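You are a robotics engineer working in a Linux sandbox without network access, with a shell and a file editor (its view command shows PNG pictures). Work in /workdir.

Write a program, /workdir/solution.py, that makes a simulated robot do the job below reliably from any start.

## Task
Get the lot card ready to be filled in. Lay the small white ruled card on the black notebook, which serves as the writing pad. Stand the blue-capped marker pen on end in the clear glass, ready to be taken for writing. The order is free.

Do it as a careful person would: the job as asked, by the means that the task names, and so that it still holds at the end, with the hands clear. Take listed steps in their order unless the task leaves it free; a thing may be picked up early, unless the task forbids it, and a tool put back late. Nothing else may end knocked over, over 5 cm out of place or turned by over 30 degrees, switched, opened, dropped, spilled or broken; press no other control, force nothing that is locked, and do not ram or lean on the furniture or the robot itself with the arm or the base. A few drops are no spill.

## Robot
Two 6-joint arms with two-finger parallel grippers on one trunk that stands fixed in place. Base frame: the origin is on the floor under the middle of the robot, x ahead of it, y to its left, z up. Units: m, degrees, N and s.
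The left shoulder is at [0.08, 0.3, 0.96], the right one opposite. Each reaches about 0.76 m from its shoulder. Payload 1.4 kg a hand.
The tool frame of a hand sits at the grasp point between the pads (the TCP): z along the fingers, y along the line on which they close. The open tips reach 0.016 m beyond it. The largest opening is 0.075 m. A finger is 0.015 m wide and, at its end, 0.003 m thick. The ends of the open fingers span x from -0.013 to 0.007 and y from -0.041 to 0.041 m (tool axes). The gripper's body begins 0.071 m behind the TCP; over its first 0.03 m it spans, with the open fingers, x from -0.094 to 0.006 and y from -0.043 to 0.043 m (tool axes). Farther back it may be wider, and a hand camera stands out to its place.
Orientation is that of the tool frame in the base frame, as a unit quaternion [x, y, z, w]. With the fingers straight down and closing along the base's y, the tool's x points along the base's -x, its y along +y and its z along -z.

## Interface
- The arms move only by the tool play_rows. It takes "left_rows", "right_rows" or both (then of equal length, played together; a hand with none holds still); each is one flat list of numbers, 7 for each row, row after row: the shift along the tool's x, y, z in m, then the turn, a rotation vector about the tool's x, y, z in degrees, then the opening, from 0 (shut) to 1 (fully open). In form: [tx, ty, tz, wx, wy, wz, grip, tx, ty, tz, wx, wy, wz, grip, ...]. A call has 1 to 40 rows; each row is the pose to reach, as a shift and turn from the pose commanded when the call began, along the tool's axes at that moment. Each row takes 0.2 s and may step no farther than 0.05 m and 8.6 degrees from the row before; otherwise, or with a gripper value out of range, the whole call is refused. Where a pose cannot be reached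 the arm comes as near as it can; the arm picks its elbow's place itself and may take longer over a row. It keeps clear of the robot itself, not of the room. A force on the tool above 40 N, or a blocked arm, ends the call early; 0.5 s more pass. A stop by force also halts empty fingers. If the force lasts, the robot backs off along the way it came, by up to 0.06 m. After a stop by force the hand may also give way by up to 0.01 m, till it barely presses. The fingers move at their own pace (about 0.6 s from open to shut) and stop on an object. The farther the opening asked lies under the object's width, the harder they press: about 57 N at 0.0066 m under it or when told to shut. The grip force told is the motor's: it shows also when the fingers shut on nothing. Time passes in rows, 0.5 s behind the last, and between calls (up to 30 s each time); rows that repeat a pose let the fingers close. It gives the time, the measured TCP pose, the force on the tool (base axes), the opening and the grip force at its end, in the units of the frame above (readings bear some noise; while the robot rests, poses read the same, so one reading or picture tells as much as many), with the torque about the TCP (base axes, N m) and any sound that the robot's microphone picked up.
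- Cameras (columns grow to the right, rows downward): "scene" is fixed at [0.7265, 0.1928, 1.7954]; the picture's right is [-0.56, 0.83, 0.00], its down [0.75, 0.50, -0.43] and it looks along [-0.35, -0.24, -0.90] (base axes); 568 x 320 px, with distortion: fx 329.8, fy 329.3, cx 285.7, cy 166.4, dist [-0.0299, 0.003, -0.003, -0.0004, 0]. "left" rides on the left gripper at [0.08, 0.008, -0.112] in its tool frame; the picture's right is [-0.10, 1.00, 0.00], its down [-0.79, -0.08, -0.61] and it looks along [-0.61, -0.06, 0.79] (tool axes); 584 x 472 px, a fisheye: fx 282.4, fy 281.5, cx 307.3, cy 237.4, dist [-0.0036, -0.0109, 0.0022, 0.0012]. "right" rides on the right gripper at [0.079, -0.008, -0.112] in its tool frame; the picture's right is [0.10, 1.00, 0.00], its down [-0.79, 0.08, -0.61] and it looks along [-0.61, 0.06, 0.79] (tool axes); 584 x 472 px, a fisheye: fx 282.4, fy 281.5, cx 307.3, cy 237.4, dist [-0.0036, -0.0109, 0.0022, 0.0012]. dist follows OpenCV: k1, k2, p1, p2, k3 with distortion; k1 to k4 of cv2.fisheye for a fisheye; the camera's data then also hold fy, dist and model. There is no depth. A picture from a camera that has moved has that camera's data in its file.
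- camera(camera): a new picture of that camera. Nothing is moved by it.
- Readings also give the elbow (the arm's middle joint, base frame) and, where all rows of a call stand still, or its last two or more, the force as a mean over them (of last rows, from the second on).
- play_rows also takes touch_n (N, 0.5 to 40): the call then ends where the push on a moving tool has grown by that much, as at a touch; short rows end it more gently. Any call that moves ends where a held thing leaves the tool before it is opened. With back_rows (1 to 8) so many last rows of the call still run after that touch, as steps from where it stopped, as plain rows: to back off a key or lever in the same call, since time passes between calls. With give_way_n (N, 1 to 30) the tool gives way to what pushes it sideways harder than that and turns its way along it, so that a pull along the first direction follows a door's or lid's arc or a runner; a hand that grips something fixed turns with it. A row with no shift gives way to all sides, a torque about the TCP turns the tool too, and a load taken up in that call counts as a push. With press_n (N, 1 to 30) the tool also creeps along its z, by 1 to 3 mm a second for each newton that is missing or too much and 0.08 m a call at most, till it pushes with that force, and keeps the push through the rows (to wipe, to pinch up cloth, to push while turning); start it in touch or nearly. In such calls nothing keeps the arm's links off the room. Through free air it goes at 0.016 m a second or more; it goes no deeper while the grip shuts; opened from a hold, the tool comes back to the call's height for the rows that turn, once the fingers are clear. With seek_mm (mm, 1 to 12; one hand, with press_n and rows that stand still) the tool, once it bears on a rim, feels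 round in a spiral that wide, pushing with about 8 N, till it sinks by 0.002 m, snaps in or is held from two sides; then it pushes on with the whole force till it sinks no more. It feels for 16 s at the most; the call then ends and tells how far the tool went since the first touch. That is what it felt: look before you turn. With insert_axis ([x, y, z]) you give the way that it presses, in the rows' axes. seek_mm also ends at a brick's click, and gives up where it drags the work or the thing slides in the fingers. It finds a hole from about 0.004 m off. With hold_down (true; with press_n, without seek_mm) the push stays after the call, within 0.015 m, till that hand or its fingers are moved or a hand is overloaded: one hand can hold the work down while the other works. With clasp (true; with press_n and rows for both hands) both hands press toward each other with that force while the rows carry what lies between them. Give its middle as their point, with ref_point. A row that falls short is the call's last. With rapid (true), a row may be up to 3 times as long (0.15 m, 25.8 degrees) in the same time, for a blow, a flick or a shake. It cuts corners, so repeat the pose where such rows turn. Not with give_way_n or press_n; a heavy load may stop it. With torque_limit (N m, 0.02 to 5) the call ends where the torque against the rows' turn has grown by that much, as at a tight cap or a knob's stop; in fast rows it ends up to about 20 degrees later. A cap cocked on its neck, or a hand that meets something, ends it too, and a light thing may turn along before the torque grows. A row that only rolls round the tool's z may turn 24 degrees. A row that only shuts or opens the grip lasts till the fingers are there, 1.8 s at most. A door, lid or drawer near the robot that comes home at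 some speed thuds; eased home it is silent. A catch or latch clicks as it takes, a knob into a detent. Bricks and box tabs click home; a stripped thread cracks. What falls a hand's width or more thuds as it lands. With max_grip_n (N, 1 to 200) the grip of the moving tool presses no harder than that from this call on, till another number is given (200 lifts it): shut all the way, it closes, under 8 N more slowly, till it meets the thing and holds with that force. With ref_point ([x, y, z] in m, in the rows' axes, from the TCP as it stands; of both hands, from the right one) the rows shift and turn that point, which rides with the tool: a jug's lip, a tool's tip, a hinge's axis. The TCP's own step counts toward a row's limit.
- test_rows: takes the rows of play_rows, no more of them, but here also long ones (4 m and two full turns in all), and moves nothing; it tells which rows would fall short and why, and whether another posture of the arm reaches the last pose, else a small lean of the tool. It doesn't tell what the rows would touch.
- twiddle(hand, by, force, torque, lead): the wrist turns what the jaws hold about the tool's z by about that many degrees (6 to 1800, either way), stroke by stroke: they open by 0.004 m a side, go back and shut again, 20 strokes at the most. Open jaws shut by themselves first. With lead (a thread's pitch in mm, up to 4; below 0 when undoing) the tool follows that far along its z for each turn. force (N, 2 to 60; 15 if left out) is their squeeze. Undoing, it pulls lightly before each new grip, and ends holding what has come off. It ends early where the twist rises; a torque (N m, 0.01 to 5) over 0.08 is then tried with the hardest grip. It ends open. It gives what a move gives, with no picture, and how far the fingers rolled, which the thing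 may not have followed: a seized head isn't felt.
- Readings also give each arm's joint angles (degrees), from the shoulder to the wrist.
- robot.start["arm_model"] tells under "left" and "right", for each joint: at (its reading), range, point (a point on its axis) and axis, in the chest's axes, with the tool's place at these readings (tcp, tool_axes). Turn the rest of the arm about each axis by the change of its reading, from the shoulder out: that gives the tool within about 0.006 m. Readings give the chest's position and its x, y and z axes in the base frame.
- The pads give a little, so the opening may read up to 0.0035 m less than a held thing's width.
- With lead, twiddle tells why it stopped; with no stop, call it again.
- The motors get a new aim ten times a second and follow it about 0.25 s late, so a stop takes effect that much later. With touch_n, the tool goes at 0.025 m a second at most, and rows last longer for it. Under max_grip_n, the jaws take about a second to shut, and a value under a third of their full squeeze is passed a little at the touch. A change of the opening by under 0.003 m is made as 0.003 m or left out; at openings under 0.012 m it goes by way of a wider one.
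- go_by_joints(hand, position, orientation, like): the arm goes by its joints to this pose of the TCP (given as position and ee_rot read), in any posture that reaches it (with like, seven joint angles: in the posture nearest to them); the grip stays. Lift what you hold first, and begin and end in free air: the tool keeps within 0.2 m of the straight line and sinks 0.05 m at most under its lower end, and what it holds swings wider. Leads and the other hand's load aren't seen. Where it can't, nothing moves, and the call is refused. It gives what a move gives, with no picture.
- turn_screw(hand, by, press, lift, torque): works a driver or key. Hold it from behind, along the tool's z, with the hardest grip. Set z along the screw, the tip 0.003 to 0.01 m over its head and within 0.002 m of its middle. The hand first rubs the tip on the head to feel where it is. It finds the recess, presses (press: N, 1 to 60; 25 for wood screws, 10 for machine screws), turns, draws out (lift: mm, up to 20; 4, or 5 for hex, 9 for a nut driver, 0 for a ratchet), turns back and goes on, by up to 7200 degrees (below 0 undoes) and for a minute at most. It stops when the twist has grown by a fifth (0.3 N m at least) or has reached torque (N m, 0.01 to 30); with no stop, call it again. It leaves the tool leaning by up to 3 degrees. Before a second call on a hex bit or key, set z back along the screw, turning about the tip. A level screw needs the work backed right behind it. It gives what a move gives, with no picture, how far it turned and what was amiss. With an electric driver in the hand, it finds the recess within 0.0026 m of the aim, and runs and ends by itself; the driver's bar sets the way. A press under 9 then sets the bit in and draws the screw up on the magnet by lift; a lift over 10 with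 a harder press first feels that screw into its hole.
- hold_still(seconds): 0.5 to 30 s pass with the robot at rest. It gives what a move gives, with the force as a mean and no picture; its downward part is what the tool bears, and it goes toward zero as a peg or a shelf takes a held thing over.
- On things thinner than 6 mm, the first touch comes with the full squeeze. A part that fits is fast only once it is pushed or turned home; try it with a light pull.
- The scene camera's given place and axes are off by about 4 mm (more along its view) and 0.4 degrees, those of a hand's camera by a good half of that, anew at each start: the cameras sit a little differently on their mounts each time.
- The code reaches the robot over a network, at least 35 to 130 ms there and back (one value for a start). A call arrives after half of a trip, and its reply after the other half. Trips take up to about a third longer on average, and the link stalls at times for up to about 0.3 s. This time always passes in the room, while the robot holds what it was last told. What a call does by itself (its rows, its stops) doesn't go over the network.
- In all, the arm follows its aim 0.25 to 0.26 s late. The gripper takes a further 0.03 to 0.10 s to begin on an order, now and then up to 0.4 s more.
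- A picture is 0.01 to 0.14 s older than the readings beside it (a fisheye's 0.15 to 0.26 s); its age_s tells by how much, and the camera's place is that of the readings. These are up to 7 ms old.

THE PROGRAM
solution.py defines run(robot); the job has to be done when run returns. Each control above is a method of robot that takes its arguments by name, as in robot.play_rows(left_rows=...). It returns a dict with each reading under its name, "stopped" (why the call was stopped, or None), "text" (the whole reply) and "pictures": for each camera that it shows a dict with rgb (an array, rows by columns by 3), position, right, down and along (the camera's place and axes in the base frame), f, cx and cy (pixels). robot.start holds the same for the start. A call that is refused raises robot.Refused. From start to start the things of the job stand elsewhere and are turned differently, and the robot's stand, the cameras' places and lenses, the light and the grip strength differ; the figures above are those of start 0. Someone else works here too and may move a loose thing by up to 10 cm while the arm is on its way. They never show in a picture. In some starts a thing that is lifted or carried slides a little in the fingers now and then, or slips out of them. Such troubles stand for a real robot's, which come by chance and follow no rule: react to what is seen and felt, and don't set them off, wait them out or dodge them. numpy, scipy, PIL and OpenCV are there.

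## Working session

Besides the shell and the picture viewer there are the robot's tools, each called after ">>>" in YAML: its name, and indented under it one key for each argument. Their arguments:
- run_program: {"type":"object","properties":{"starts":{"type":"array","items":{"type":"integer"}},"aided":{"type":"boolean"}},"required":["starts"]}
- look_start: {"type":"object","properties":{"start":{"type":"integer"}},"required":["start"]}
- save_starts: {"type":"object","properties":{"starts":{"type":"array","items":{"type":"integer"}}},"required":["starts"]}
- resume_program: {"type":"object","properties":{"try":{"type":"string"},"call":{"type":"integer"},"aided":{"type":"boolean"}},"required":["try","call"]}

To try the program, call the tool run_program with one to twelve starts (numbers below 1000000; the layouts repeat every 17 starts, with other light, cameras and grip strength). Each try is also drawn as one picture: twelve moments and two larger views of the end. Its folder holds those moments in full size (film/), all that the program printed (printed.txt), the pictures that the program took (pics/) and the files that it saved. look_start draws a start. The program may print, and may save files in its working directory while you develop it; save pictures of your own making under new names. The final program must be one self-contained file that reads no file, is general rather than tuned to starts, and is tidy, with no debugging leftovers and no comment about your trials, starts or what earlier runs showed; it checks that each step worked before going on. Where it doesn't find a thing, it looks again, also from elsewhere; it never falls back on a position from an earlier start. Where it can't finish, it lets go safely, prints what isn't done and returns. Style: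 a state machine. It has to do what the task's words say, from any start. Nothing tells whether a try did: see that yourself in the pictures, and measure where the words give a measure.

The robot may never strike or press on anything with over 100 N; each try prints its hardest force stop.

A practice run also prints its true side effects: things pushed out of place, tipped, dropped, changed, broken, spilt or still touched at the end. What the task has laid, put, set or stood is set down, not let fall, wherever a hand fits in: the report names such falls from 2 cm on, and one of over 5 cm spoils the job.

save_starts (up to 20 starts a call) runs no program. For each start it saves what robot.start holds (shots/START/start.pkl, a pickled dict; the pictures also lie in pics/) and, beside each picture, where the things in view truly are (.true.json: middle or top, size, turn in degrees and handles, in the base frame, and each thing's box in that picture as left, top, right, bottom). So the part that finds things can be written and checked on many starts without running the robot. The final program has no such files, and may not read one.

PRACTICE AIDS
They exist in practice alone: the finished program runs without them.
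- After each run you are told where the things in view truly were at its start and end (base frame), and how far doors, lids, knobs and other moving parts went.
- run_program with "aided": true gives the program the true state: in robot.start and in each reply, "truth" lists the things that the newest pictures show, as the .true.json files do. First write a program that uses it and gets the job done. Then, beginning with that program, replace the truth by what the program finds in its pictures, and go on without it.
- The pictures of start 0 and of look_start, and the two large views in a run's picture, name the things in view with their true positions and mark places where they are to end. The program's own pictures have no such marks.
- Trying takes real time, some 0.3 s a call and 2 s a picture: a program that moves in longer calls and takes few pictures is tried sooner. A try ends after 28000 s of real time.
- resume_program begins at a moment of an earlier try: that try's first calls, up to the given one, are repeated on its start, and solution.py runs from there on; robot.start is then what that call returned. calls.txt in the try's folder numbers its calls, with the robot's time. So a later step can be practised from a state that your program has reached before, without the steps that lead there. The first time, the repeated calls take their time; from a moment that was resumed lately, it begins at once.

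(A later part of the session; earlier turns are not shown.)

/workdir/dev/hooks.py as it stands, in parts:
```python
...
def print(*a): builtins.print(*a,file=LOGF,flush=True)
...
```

View /workdir/runs/040_start131/film.png

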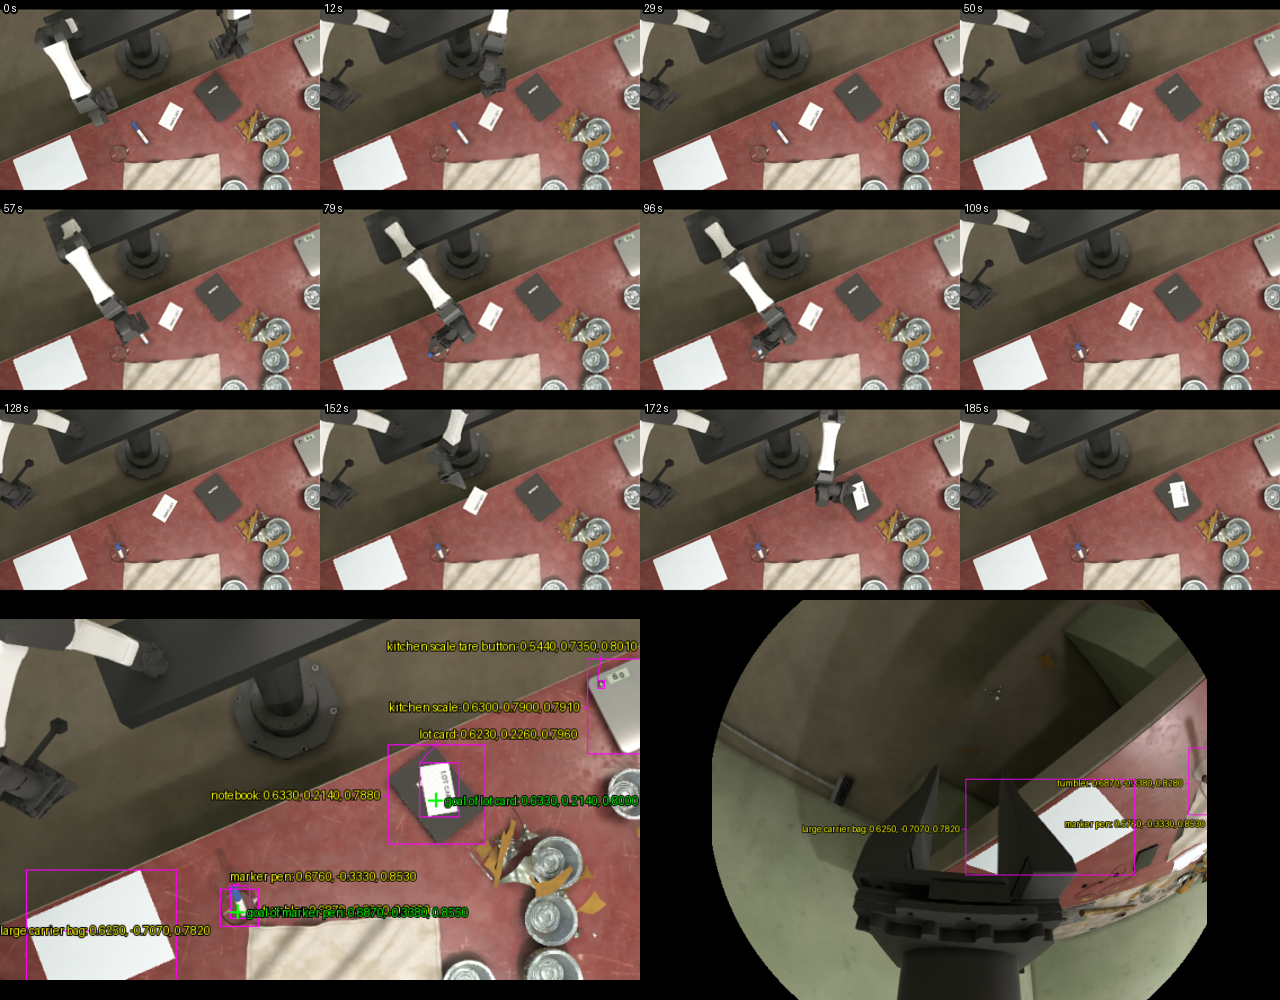

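View /workdir/runs/040_start140/film.png

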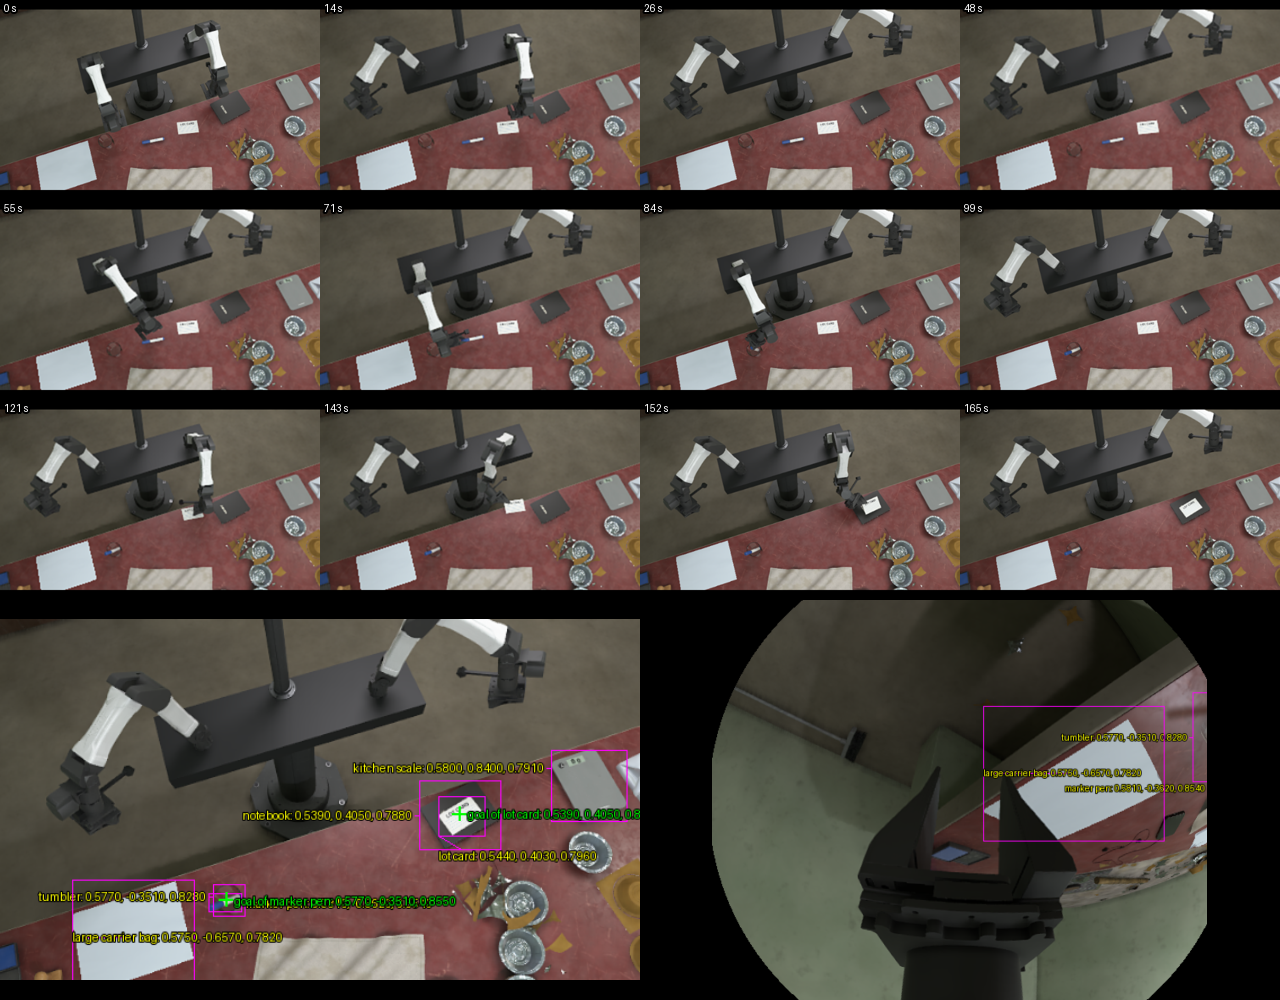

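>>> run_program:
  starts: [143,144,145,146,147,148,149,150,151,152,153,154]

```text
start 143: the program ran to its end; ended at 196 s after 105 calls; force stops 0; side effects: none; picture: runs/041_start143/film.png
truly, at the start (base frame, m): lot card middle [0.53, 0.071, 0.783], turned 95.0 degrees; notebook middle [0.531, 0.262, 0.788], turned -60.0 degrees; marker pen middle [0.563, -0.082, 0.791], turned -32.0 degrees; tumbler middle [0.567, -0.326, 0.828], turned -134.0 degrees; paper offcut middle [0.763, 0.318, 0.787], turned -89.0 degrees; paper offcut middle [0.752, 0.373, 0.785], turned -90.0 degrees; paper offcut middle [0.773, 0.38, 0.787], turned -90.0 degrees; long paper trimming middle [0.786, 0.36, 0.792], its own corners [[0.718, 0.416, 0.79], [0.75, 0.37, 0.796], [0.86, 0.31, 0.785], [0.729, 0.425, 0.789]], 100% lying open; paper offcut middle [0.77, 0.416, 0.809], turned -99.0 degrees; paper offcut middle [0.796, 0.295, 0.785], turned -86.0 degrees; paper offcut middle [0.801, 0.337, 0.787], turned -90.0 degrees; paper offcut middle [0.784, 0.374, 0.789], turned -89.0 degrees; paper offcut middle [0.766, 0.429, 0.784], turned -90.0 degrees; large carrier bag middle [0.575, -0.657, 0.782], its own corners [[0.455, -0.5, 0.782], [0.455, -0.82, 0.782], [0.695, -0.82, 0.782], [0.695, -0.5, 0.784]], 100% lying open
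truly, at the end (base frame, m): lot card middle [0.529, 0.258, 0.796], turned 62.0 degrees; notebook middle [0.531, 0.262, 0.788], turned -60.0 degrees; marker pen middle [0.563, -0.326, 0.861], turned -73.0 degrees; tumbler middle [0.567, -0.326, 0.828], turned -134.0 degrees; large carrier bag middle [0.575, -0.657, 0.782], its own corners [[0.455, -0.5, 0.782], [0.455, -0.82, 0.782], [0.695, -0.82, 0.782], [0.695, -0.5, 0.784]], 100% lying open
truly, parts that move: kitchen scale tare button slides from 0 (shut) to 2 (open) mm: -0 at the start, -0 to -0 on the way, -0 at the end

start 144: the program ran to its end; ended at 163 s after 87 calls; force stops 0; side effects: none; picture: runs/041_start144/film.png
truly, at the start (base frame, m): lot card middle [0.614, 0.027, 0.783], turned -72.0 degrees; notebook middle [0.594, 0.245, 0.788], turned 27.0 degrees; marker pen middle [0.594, -0.129, 0.791], turned 50.0 degrees; tumbler middle [0.542, -0.272, 0.828], turned -140.0 degrees; paper offcut middle [0.813, 0.318, 0.787], turned -89.0 degrees; paper offcut middle [0.802, 0.373, 0.785], turned -90.0 degrees; large carrier bag middle [0.625, -0.657, 0.782], its own corners [[0.505, -0.5, 0.782], [0.505, -0.82, 0.782], [0.745, -0.82, 0.782], [0.745, -0.5, 0.784]], 100% lying open; paper offcut middle [0.823, 0.38, 0.787], turned -90.0 degrees
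truly, at the end (base frame, m): lot card middle [0.602, 0.245, 0.796], turned -64.0 degrees; notebook middle [0.594, 0.245, 0.788], turned 27.0 degrees; marker pen middle [0.543, -0.27, 0.861], turned 52.0 degrees; tumbler middle [0.542, -0.272, 0.828], turned -140.0 degrees; large carrier bag middle [0.625, -0.657, 0.782], its own corners [[0.505, -0.5, 0.782], [0.505, -0.82, 0.782], [0.745, -0.82, 0.782], [0.745, -0.5, 0.784]], 100% lying open
truly, parts that move: kitchen scale tare button slides from 0 (shut) to 2 (open) mm: -0 at the start, -0 to -0 on the way, -0 at the end

start 145: the program ran to its end; ended at 177 s after 95 calls; force stops 0; side effects: none; picture: runs/041_start145/film.png
truly, at the start (base frame, m): lot card middle [0.622, 0.055, 0.783], turned 170.0 degrees; notebook middle [0.54, 0.295, 0.788], turned -156.0 degrees; marker pen middle [0.574, -0.126, 0.791], turned 125.0 degrees; tumbler middle [0.49, -0.295, 0.828], turned -132.0 degrees; paper offcut middle [0.763, 0.318, 0.787], turned -89.0 degrees; paper offcut middle [0.752, 0.373, 0.785], turned -90.0 degrees; paper offcut middle [0.773, 0.38, 0.787], turned -90.0 degrees; long paper trimming middle [0.786, 0.36, 0.792], its own corners [[0.718, 0.416, 0.79], [0.75, 0.37, 0.796], [0.86, 0.31, 0.785], [0.729, 0.425, 0.789]], 100% lying open; paper offcut middle [0.796, 0.295, 0.785], turned -86.0 degrees; paper offcut middle [0.77, 0.416, 0.809], turned -99.0 degrees; paper offcut middle [0.801, 0.337, 0.787], turned -90.0 degrees; paper offcut middle [0.784, 0.374, 0.789], turned -89.0 degrees; paper offcut middle [0.766, 0.429, 0.784], turned -90.0 degrees; large carrier bag middle [0.575, -0.657, 0.782], its own corners [[0.455, -0.5, 0.782], [0.455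, -0.82, 0.782], [0.695, -0.82, 0.782], [0.695, -0.5, 0.784]], 100% lying open
truly, at the end (base frame, m): lot card middle [0.54, 0.293, 0.796], turned 140.0 degrees; notebook middle [0.54, 0.295, 0.788], turned -156.0 degrees; marker pen middle [0.526, -0.212, 0.861], turned -52.0 degrees; tumbler middle [0.528, -0.216, 0.828], turned -130.0 degrees; large carrier bag middle [0.575, -0.657, 0.782], its own corners [[0.455, -0.5, 0.782], [0.455, -0.82, 0.782], [0.695, -0.82, 0.782], [0.695, -0.5, 0.784]], 100% lying open
truly, parts that move: kitchen scale tare button slides from 0 (shut) to 2 (open) mm: -0 at the start, -0 to -0 on the way, -0 at the end

start 146: the program ran to its end; ended at 162 s after 87 calls; force stops 0; side effects: none; picture: runs/041_start146/film.png
truly, at the start (base frame, m): lot card middle [0.622, 0.073, 0.783], turned 179.0 degrees; notebook middle [0.52, 0.27, 0.788], turned -1.0 degrees; marker pen middle [0.486, -0.104, 0.791], turned 148.0 degrees; tumbler middle [0.623, -0.33, 0.828], turned -153.0 degrees; paper offcut middle [0.763, 0.318, 0.787], turned -89.0 degrees; paper offcut middle [0.752, 0.373, 0.785], turned -90.0 degrees; paper offcut middle [0.773, 0.38, 0.787], turned -90.0 degrees; long paper trimming middle [0.786, 0.36, 0.792], its own corners [[0.718, 0.416, 0.79], [0.75, 0.37, 0.796], [0.86, 0.31, 0.785], [0.729, 0.425, 0.789]], 100% lying open; paper offcut middle [0.796, 0.295, 0.785], turned -86.0 degrees; paper offcut middle [0.77, 0.416, 0.809], turned -99.0 degrees; paper offcut middle [0.801, 0.337, 0.787], turned -90.0 degrees; paper offcut middle [0.784, 0.374, 0.789], turned -89.0 degrees; paper offcut middle [0.766, 0.429, 0.784], turned -90.0 degrees; large carrier bag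 middle [0.575, -0.657, 0.782], its own corners [[0.455, -0.5, 0.782], [0.455, -0.82, 0.782], [0.695, -0.82, 0.782], [0.695, -0.5, 0.784]], 100% lying open
truly, at the end (base frame, m): lot card middle [0.514, 0.266, 0.796], turned -178.0 degrees; notebook middle [0.52, 0.27, 0.788], turned -1.0 degrees; marker pen middle [0.619, -0.323, 0.861], turned -20.0 degrees; tumbler middle [0.623, -0.33, 0.828], turned -153.0 degrees; kitchen scale tare button middle [0.494, 0.785, 0.801], slid to -0.0 (shut 0.0, open 0.002); large carrier bag middle [0.575, -0.657, 0.782], its own corners [[0.455, -0.5, 0.782], [0.455, -0.82, 0.782], [0.695, -0.82, 0.782], [0.695, -0.5, 0.784]], 100% lying open; kitchen scale middle [0.58, 0.84, 0.791], turned -90.0 degrees
truly, parts that move: kitchen scale tare button slides from 0 (shut) to 2 (open) mm: -0 at the start, -0 to -0 on the way, -0 at the end

start 147: the program ran to its end; ended at 210 s after 120 calls; force stops 0; side effects: none; picture: runs/041_start147/film.png
truly, at the start (base frame, m): lot card middle [0.595, 0.131, 0.783], turned -137.0 degrees; notebook middle [0.534, 0.393, 0.788], turned 104.0 degrees; marker pen middle [0.579, 0.001, 0.791], turned -15.0 degrees; tumbler middle [0.504, -0.316, 0.828], turned 48.0 degrees; paper offcut middle [0.763, 0.318, 0.787], turned -89.0 degrees; paper offcut middle [0.752, 0.373, 0.785], turned -90.0 degrees; paper offcut middle [0.773, 0.38, 0.787], turned -90.0 degrees; long paper trimming middle [0.786, 0.36, 0.792], its own corners [[0.718, 0.416, 0.79], [0.75, 0.37, 0.796], [0.86, 0.31, 0.785], [0.729, 0.425, 0.789]], 100% lying open; paper offcut middle [0.796, 0.295, 0.785], turned -86.0 degrees; paper offcut middle [0.77, 0.416, 0.809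], turned -99.0 degrees; paper offcut middle [0.801, 0.337, 0.787], turned -90.0 degrees; paper offcut middle [0.784, 0.374, 0.789], turned -89.0 degrees; large carrier bag middle [0.575, -0.657, 0.782], its own corners [[0.455, -0.5, 0.782], [0.455, -0.82, 0.782], [0.695, -0.82, 0.782], [0.695, -0.5, 0.784]], 100% lying open; paper offcut middle [0.766, 0.429, 0.784], turned -90.0 degrees
truly, at the end (base frame, m): lot card middle [0.535, 0.398, 0.796], turned -164.0 degrees; notebook middle [0.533, 0.393, 0.788], turned 104.0 degrees; marker pen middle [0.503, -0.308, 0.861], turned -68.0 degrees; tumbler middle [0.504, -0.316, 0.828], turned 48.0 degrees; large carrier bag middle [0.575, -0.657, 0.782], its own corners [[0.455, -0.5, 0.782], [0.455, -0.82, 0.782], [0.695, -0.82, 0.782], [0.695, -0.5, 0.784]], 100% lying open
truly, parts that move: kitchen scale tare button slides from 0 (shut) to 2 (open) mm: -0 at the start, -0 to -0 on the way, -0 at the end
STAND_MARKER: right hand: stopped in row 5 (right hand): the held thing left the tool; the commanded pose is now the measured one

start 148: the program ran to its end; ended at 173 s after 93 calls; force stops 0; side effects: none; picture: runs/041_start148/film.png
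truly, at the start (base frame, m): lot card middle [0.624, -0.043, 0.783], turned -52.0 degrees; notebook middle [0.634, 0.215, 0.788], turned 104.0 degrees; marker pen middle [0.639, -0.217, 0.791], turned -167.0 degrees; tumbler middle [0.687, -0.338, 0.828], turned -14.0 degrees; paper offcut middle [0.802, 0.323, 0.785], turned -90.0 degrees; paper offcut middle [0.813, 0.268, 0.787], turned -89.0 degrees; paper offcut middle [0.823, 0.33, 0.787], turned -90.0 degrees; paper offcut middle [0.82, 0.366, 0.809], turned -99.0 degrees; paper offcut middle [0.816, 0.379, 0.784], turned -90.0 degrees; long paper trimming middle [0.836, 0.31, 0.792], its own corners [[0.768, 0.366, 0.79], [0.8, 0.32, 0.796], [0.91, 0.26, 0.785], [0.779, 0.375, 0.789]], 100% lying open
truly, at the end (base frame, m): lot card middle [0.628, 0.219, 0.796], turned -1.0 degrees; notebook middle [0.634, 0.215, 0.788], turned 104.0 degrees; marker pen middle [0.68, -0.349, 0.854], turned -148.0 degrees; tumbler middle [0.687, -0.338, 0.828], turned -14.0 degrees; large carrier bag middle [0.625, -0.707, 0.782], its own corners [[0.505, -0.55, 0.782], [0.505, -0.87, 0.782], [0.745, -0.87, 0.782], [0.745, -0.55, 0.784]], 100% lying open; kitchen scale middle [0.63, 0.79, 0.791], turned -90.0 degrees
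truly, parts that move: kitchen scale tare button slides from 0 (shut) to 2 (open) mm: -0 at the start, -0 to -0 on the way, -0 at the end

start 149: the program ran to its end; ended at 162 s after 87 calls; force stops 0; side effects: none; picture: runs/041_start149/film.png
truly, at the start (base frame, m): lot card middle [0.534, 0.05, 0.783], turned -37.0 degrees; notebook middle [0.522, 0.384, 0.788], turned -87.0 degrees; marker pen middle [0.509, -0.053, 0.791], turned -18.0 degrees; tumbler middle [0.586, -0.307, 0.828], turned -11.0 degrees; paper offcut middle [0.763, 0.318, 0.787], turned -89.0 degrees; paper offcut middle [0.752, 0.373, 0.785], turned -90.0 degrees; paper offcut middle [0.773, 0.38, 0.787], turned -90.0 degrees; long paper trimming middle [0.786, 0.36, 0.792], its own corners [[0.718, 0.416, 0.79], [0.75, 0.37, 0.796], [0.86, 0.31, 0.785], [0.729, 0.425, 0.789]], 100% lying open; paper offcut middle [0.77, 0.416, 0.809], turned -99.0 degrees; large carrier bag middle [0.575, -0.657, 0.782], its own corners [[0.455, -0.5, 0.782], [0.455, -0.82, 0.782], [0.695, -0.82, 0.782], [0.695, -0.5, 0.784]], 100% lying open; paper offcut middle [0.796, 0.295, 0.785], turned -86.0 degrees; paper offcut middle [0.801, 0.337, 0.787], turned -90.0 degrees; paper offcut middle [0.784, 0.374, 0.789], turned -89.0 degrees; paper offcut middle [0.766, 0.429, 0.784], turned -90.0 degrees
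truly, at the end (base frame, m): lot card middle [0.517, 0.391, 0.796], turned -3.0 degrees; notebook middle [0.521, 0.383, 0.788], turned -87.0 degrees; marker pen middle [0.582, -0.306, 0.861], turned 61.0 degrees; tumbler middle [0.586, -0.307, 0.828], turned -11.0 degrees; large carrier bag middle [0.575, -0.657, 0.782], its own corners [[0.455, -0.5, 0.782], [0.455, -0.82, 0.782], [0.695, -0.82, 0.782], [0.695, -0.5, 0.784]], 100% lying open
truly, parts that move: kitchen scale tare button slides from 0 (shut) to 2 (open) mm: -0 at the start, -0 to -0 on the way, -0 at the end

start 150: the program ran to its end; ended at 168 s after 91 calls; force stops 0; side effects: none; picture: runs/041_start150/film.png
truly, at the start (base frame, m): lot card middle [0.595, 0.105, 0.783], turned -132.0 degrees; notebook middle [0.612, 0.33, 0.788], turned 161.0 degrees; marker pen middle [0.542, -0.132, 0.791], turned 93.0 degrees; tumbler middle [0.623, -0.21, 0.828], turned 126.0 degrees; paper offcut middle [0.802, 0.373, 0.785], turned -90.0 degrees; paper offcut middle [0.813, 0.318, 0.787], turned -89.0 degrees; large carrier bag middle [0.625, -0.657, 0.782], its own corners [[0.505, -0.5, 0.782], [0.505, -0.82, 0.782], [0.745, -0.82, 0.782], [0.745, -0.5, 0.784]], 100% lying open; paper offcut middle [0.823, 0.38, 0.787], turned -90.0 degrees
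truly, at the end (base frame, m): lot card middle [0.607, 0.331, 0.796], turned -110.0 degrees; notebook middle [0.611, 0.33, 0.788], turned 161.0 degrees; marker pen middle [0.625, -0.21, 0.861], turned -44.0 degrees; tumbler middle [0.623, -0.21, 0.828], turned 126.0 degrees; large carrier bag middle [0.625, -0.657, 0.782], its own corners [[0.505, -0.5, 0.782], [0.505, -0.82, 0.782], [0.745, -0.82, 0.782], [0.745, -0.5, 0.784]], 100% lying open
truly, parts that move: kitchen scale tare button slides from 0 (shut) to 2 (open) mm: -0 at the start, -0 to -0 on the way, -0 at the end

start 151: the program ran to its end; ended at 160 s after 91 calls; force stops 0; side effects: none; picture: runs/041_start151/film.png
truly, at the start (base frame, m): lot card middle [0.614, 0.179, 0.783], turned 4.0 degrees; notebook middle [0.514, 0.345, 0.788], turned 174.0 degrees; marker pen middle [0.512, -0.122, 0.791], turned 171.0 degrees; tumbler middle [0.596, -0.272, 0.828], turned 10.0 degrees; large carrier bag middle [0.575, -0.607, 0.782], its own corners [[0.455, -0.45, 0.782], [0.455, -0.77, 0.782], [0.695, -0.77, 0.782], [0.695, -0.45, 0.784]], 100% lying open; paper offcut middle [0.763, 0.368, 0.787], turned -89.0 degrees; paper offcut middle [0.752, 0.423, 0.785], turned -90.0 degrees; paper offcut middle [0.796, 0.345, 0.785], turned -86.0 degrees; paper offcut middle [0.773, 0.43, 0.787], turned -90.0 degrees; long paper trimming middle [0.786, 0.41, 0.792], its own corners [[0.718, 0.466, 0.79], [0.75, 0.42, 0.796], [0.86, 0.36, 0.785], [0.729, 0.475, 0.789]], 100% lying open; paper offcut middle [0.801, 0.387, 0.787], turned -90.0 degrees; paper offcut middle [0.784, 0.424, 0.789], turned -89.0 degrees; paper offcut middle [0.77, 0.466, 0.809], turned -99.0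 degrees; paper offcut middle [0.766, 0.479, 0.784], turned -90.0 degrees
truly, at the end (base frame, m): lot card middle [0.512, 0.346, 0.796], turned 59.0 degrees; notebook middle [0.514, 0.345, 0.788], turned 174.0 degrees; marker pen middle [0.598, -0.269, 0.861], turned 75.0 degrees; tumbler middle [0.596, -0.272, 0.828], turned 10.0 degrees; large carrier bag middle [0.575, -0.607, 0.782], its own corners [[0.455, -0.45, 0.782], [0.455, -0.77, 0.782], [0.695, -0.77, 0.782], [0.695, -0.45, 0.784]], 100% lying open

start 152: the program ran to its end; ended at 149 s after 83 calls; force stops 0; side effects: none; picture: runs/041_start152/film.png
truly, at the start (base frame, m): lot card middle [0.488, 0.077, 0.783], turned 82.0 degrees; notebook middle [0.57, 0.288, 0.788], turned -176.0 degrees; marker pen middle [0.519, -0.077, 0.791], turned -62.0 degrees; tumbler middle [0.597, -0.375, 0.828], turned 10.0 degrees; paper offcut middle [0.752, 0.323, 0.785], turned -90.0 degrees; paper offcut middle [0.763, 0.268, 0.787], turned -89.0 degrees; paper offcut middle [0.773, 0.33, 0.787], turned -90.0 degrees; paper offcut middle [0.77, 0.366, 0.809], turned -99.0 degrees; paper offcut middle [0.766, 0.379, 0.784], turned -90.0 degrees; long paper trimming middle [0.786, 0.31, 0.792], its own corners [[0.718, 0.366, 0.79], [0.75, 0.32, 0.796], [0.86, 0.26, 0.785], [0.729, 0.375, 0.789]], 100% lying open; paper offcut middle [0.784, 0.324, 0.789], turned -89.0 degrees; paper offcut middle [0.801, 0.287, 0.787], turned -90.0 degrees; paper offcut middle [0.796, 0.245, 0.785], turned -86.0 degrees
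truly, at the end (base frame, m): lot card middle [0.576, 0.288, 0.796], turned 100.0 degrees; notebook middle [0.569, 0.288, 0.788], turned -176.0 degrees; marker pen middle [0.596, -0.376, 0.861], turned -57.0 degrees; tumbler middle [0.597, -0.375, 0.828], turned 10.0 degrees; large carrier bag middle [0.575, -0.707, 0.782], its own corners [[0.455, -0.55, 0.782], [0.455, -0.87, 0.782], [0.695, -0.87, 0.782], [0.695, -0.55, 0.784]], 100% lying open; kitchen scale middle [0.58, 0.79, 0.791], turned -90.0 degrees
truly, parts that move: kitchen scale tare button slides from 0 (shut) to 2 (open) mm: -0 at the start, -0 to -0 on the way, -0 at the end

start 153: the program ran to its end; ended at 169 s after 94 calls; force stops 0; side effects: none; picture: runs/041_start153/film.png
truly, at the start (base frame, m): lot card middle [0.613, 0.03, 0.783], turned -113.0 degrees; notebook middle [0.554, 0.275, 0.788], turned -164.0 degrees; marker pen middle [0.516, -0.134, 0.791], turned -109.0 degrees; tumbler middle [0.481, -0.27, 0.828], turned 128.0 degrees; paper offcut middle [0.752, 0.273, 0.785], turned -90.0 degrees; paper offcut middle [0.763, 0.218, 0.787], turned -89.0 degrees; paper offcut middle [0.773, 0.28, 0.787], turned -90.0 degrees; paper offcut middle [0.77, 0.316, 0.809], turned -99.0 degrees; paper offcut middle [0.766, 0.329, 0.784], turned -90.0 degrees; long paper trimming middle [0.786, 0.26, 0.792], its own corners [[0.718, 0.316, 0.79], [0.75, 0.27, 0.796], [0.86, 0.21, 0.785], [0.729, 0.325, 0.789]], 100% lying open; kitchen scale tare button middle [0.494, 0.685, 0.801], slid to -0.0 (shut 0.0, open 0.002); paper offcut middle [0.784, 0.274, 0.789], turned -89.0 degrees; paper offcut middle [0.801, 0.237, 0.787], turned -90.0 degrees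; paper offcut middle [0.796, 0.195, 0.785], turned -86.0 degrees
truly, at the end (base frame, m): lot card middle [0.556, 0.272, 0.796], turned -70.0 degrees; notebook middle [0.553, 0.274, 0.788], turned -164.0 degrees; marker pen middle [0.475, -0.265, 0.861], turned -67.0 degrees; tumbler middle [0.481, -0.27, 0.828], turned 128.0 degrees; kitchen scale tare button middle [0.494, 0.685, 0.801], slid to -0.0 (shut 0.0, open 0.002); kitchen scale middle [0.58, 0.74, 0.791], turned -90.0 degrees; large carrier bag middle [0.575, -0.757, 0.782], its own corners [[0.455, -0.6, 0.782], [0.455, -0.92, 0.782], [0.695, -0.92, 0.782], [0.695, -0.6, 0.784]], 100% lying open
truly, parts that move: kitchen scale tare button slides from 0 (shut) to 2 (open) mm: -0 at the start, -0 to -0 on the way, -0 at the end

start 154: the program ran to its end; ended at 188 s after 104 calls; force stops 0; side effects: none; picture: runs/041_start154/film.png
truly, at the start (base frame, m): lot card middle [0.483, 0.039, 0.783], turned -90.0 degrees; notebook middle [0.532, 0.235, 0.788], turned 63.0 degrees; marker pen middle [0.522, -0.194, 0.791], turned 140.0 degrees; tumbler middle [0.642, -0.141, 0.828], turned -91.0 degrees; paper offcut middle [0.763, 0.318, 0.787], turned -89.0 degrees; paper offcut middle [0.752, 0.373, 0.785], turned -90.0 degrees; paper offcut middle [0.773, 0.38, 0.787], turned -90.0 degrees; long paper trimming middle [0.786, 0.36, 0.792], its own corners [[0.718, 0.416, 0.79], [0.75, 0.37, 0.796], [0.86, 0.31, 0.785], [0.729, 0.425, 0.789]], 100% lying open; paper offcut middle [0.796, 0.295, 0.785], turned -86.0 degrees; paper offcut middle [0.77, 0.416, 0.809], turned -99.0 degrees; paper offcut middle [0.801, 0.337, 0.787], turned -90.0 degrees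; paper offcut middle [0.784, 0.374, 0.789], turned -89.0 degrees; paper offcut middle [0.766, 0.429, 0.784], turned -90.0 degrees; large carrier bag middle [0.575, -0.657, 0.782], its own corners [[0.455, -0.5, 0.782], [0.455, -0.82, 0.782], [0.695, -0.82, 0.782], [0.695, -0.5, 0.784]], 100% lying open
truly, at the end (base frame, m): lot card middle [0.531, 0.238, 0.796], turned -31.0 degrees; notebook middle [0.532, 0.235, 0.788], turned 63.0 degrees; marker pen middle [0.644, -0.139, 0.861], turned 3.0 degrees; tumbler middle [0.642, -0.141, 0.828], turned -91.0 degrees; kitchen scale tare button middle [0.494, 0.785, 0.801], slid to -0.0 (shut 0.0, open 0.002); large carrier bag middle [0.575, -0.657, 0.782], its own corners [[0.455, -0.5, 0.782], [0.455, -0.82, 0.782], [0.695, -0.82, 0.782], [0.695, -0.5, 0.784]], 100% lying open; kitchen scale middle [0.58, 0.84, 0.791], turned -90.0 degrees
truly, parts that move: kitchen scale tare button slides from 0 (shut) to 2 (open) mm: -0 at the start, -0 to -0 on the way, -0 at the end
TAKE_MARKER: right hand: stopped in row 13 (right hand): the held thing left the tool; the commanded pose is now the measured one
```

```bash
cd /workdir && python - <<'E'
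import numpy as np
# start, card x y turn, notebook x y turn, marker x y z, tumbler x y
D='''128 .54 .29 146 .54 .295 -156 .49 -.293 .861 .49 -.295
131 .623 .226 -14 .633 .214 104 .676 -.333 .853 .687 -.338
132 .518 .39 -5 .52 .382 -87 .583 -.305 .861 .586 -.307
133 .612 .33 -108 .611 .329 161 .622 -.211 .861 .623 -.21
134 .52 .347 -4 .514 .345 174 .584 -.292 .86 .596 -.272
135 .573 .284 100 .57 .288 -176 .597 -.375 .861 .597 -.375
136 .552 .274 -71 .554 .275 -164 .476 -.265 .861 .481 -.27
137 .535 .236 -41 .532 .235 63 .647 -.14 .861 .642 -.141
138 .553 .386 151 .552 .385 -153 .556 -.367 .861 .56 -.365
139 .566 .294 76 .57 .29 174 .56 -.38 .861 .559 -.382
140 .544 .403 103 .539 .405 -171 .581 -.362 .854 .577 -.351
141 .547 .281 157 .548 .281 -23 .611 -.328 .861 .631 -.337
142 .565 .23 -151 .566 .231 28 .594 -.283 .858 .602 -.264
143 .529 .258 62 .531 .262 -60 .563 -.326 .861 .567 -.326
144 .602 .245 -64 .594 .245 27 .543 -.27 .861 .542 -.272
145 .54 .293 140 .54 .295 -156 .526 -.212 .861 .528 -.216
146 .514 .266 -178 .52 .27 -1 .619 -.323 .861 .623 -.33
147 .535 .398 -164 .533 .393 104 .503 -.308 .861 .504 -.316
148 .628 .219 -1 .634 .215 104 .68 -.349 .854 .687 -.338
149 .517 .391 -3 .521 .383 -87 .582 -.306 .861 .586 -.307
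150 .607 .331 -110 .611 .33 161 .625 -.21 .861 .623 -.21
151 .512 .346 59 .514 .345 174 .598 -.269 .861 .596 -.272
152 .576 .288 100 .569 .288 -176 .596 -.376 .861 .597 -.375
153 .556 .272 -70 .553 .274 -164 .475 -.265 .861 .481 -.27
154 .531 .238 -31 .532 .235 63 .644 -.139 .861 .642 -.141'''
R=lambda a:np.array([[np.cos(a),-np.sin(a)],[np.sin(a),np.cos(a)]])
for l in D.split('\n'):
    s,cx,cy,ct,bx,by,bt,mx,my,mz,tx,ty=map(float,l.split())
    c=np.array([[1,1],[1,-1],[-1,1],[-1,-1]])*[.0635,.038]@R(np.radians(ct)).T+[cx-bx,cy-by]
    c=c@R(np.radians(bt))
    print(int(s),'card margin mm',round(1e3*(np.array([.076,.105])-abs(c)).min()),'marker off axis mm',round(1e3*np.hypot(mx-tx,my-ty)),mz)
E
cat runs/040_*/printed.txt runs/041_*/printed.txt runs/039_*/printed.txt | cut -c1-110 | sort | uniq -c; cmp solution.py <(cat src/*.py) && echo same; grep -n -i "truth\|start [0-9]\|trial\|debug\|earlier run" solution.py; grep -n "print(" solution.py
```

```text
128 card margin mm 8 marker off axis mm 2 0.861
131 card margin mm -1 marker off axis mm 12 0.853
132 card margin mm 21 marker off axis mm 4 0.861
133 card margin mm 36 marker off axis mm 1 0.861
134 card margin mm 5 marker off axis mm 23 0.86
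135 card margin mm 29 marker off axis mm 0 0.861
136 card margin mm 33 marker off axis mm 7 0.861
137 card margin mm 22 marker off axis mm 5 0.861
138 card margin mm 8 marker off axis mm 4 0.861
139 card margin mm 25 marker off axis mm 2 0.861
140 card margin mm 29 marker off axis mm 12 0.854
141 card margin mm 12 marker off axis mm 22 0.861
142 card margin mm 10 marker off axis mm 21 0.858
143 card margin mm 8 marker off axis mm 4 0.861
144 card margin mm 30 marker off axis mm 2 0.861
145 card margin mm 13 marker off axis mm 4 0.861
146 card margin mm 5 marker off axis mm 8 0.861
147 card margin mm 31 marker off axis mm 8 0.861
148 card margin mm 18 marker off axis mm 13 0.854
149 card margin mm 23 marker off axis mm 4 0.861
150 card margin mm 33 marker off axis mm 2 0.861
151 card margin mm 13 marker off axis mm 4 0.861
152 card margin mm 25 marker off axis mm 1 0.861
153 card margin mm 31 marker off axis mm 8 0.861
154 card margin mm 31 marker off axis mm 3 0.861
      2 SLIDE_CARD: the fingertip is not on the card
      1 STAND_MARKER: right hand: stopped in row 5 (right hand): the held thing left the tool; the commanded pose is n
      1 STAND_MARKER: the marker has swung down in the fingers
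      1 TAKE_MARKER: right hand: stopped in row 13 (right hand): the held thing left the tool; the commanded pose is n
      1 TAKE_MARKER: right hand: stopped in row 8 (right hand): the held thing left the tool; the commanded pose is no
      1 TAKE_MARKER: the fingers are not at the end of the marker
same
1239:                print(f"{state.name}: {trouble}")
1243:            print("Not done: the marker does not stand in the glass.")
1245:            print("Not done: the card does not lie on the notebook.")
```

View /workdir/runs/041_start147/film.png

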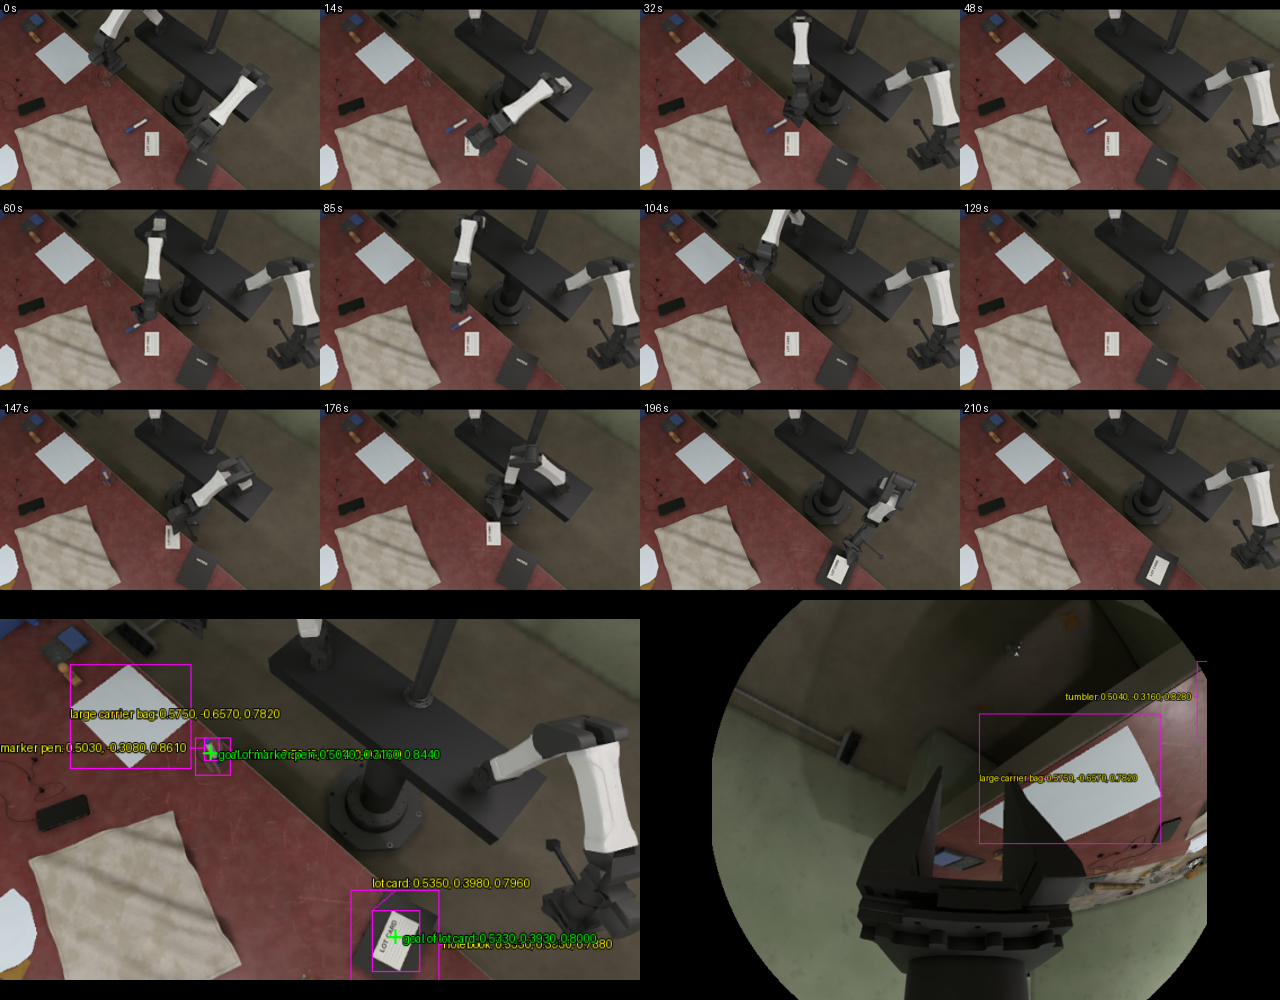

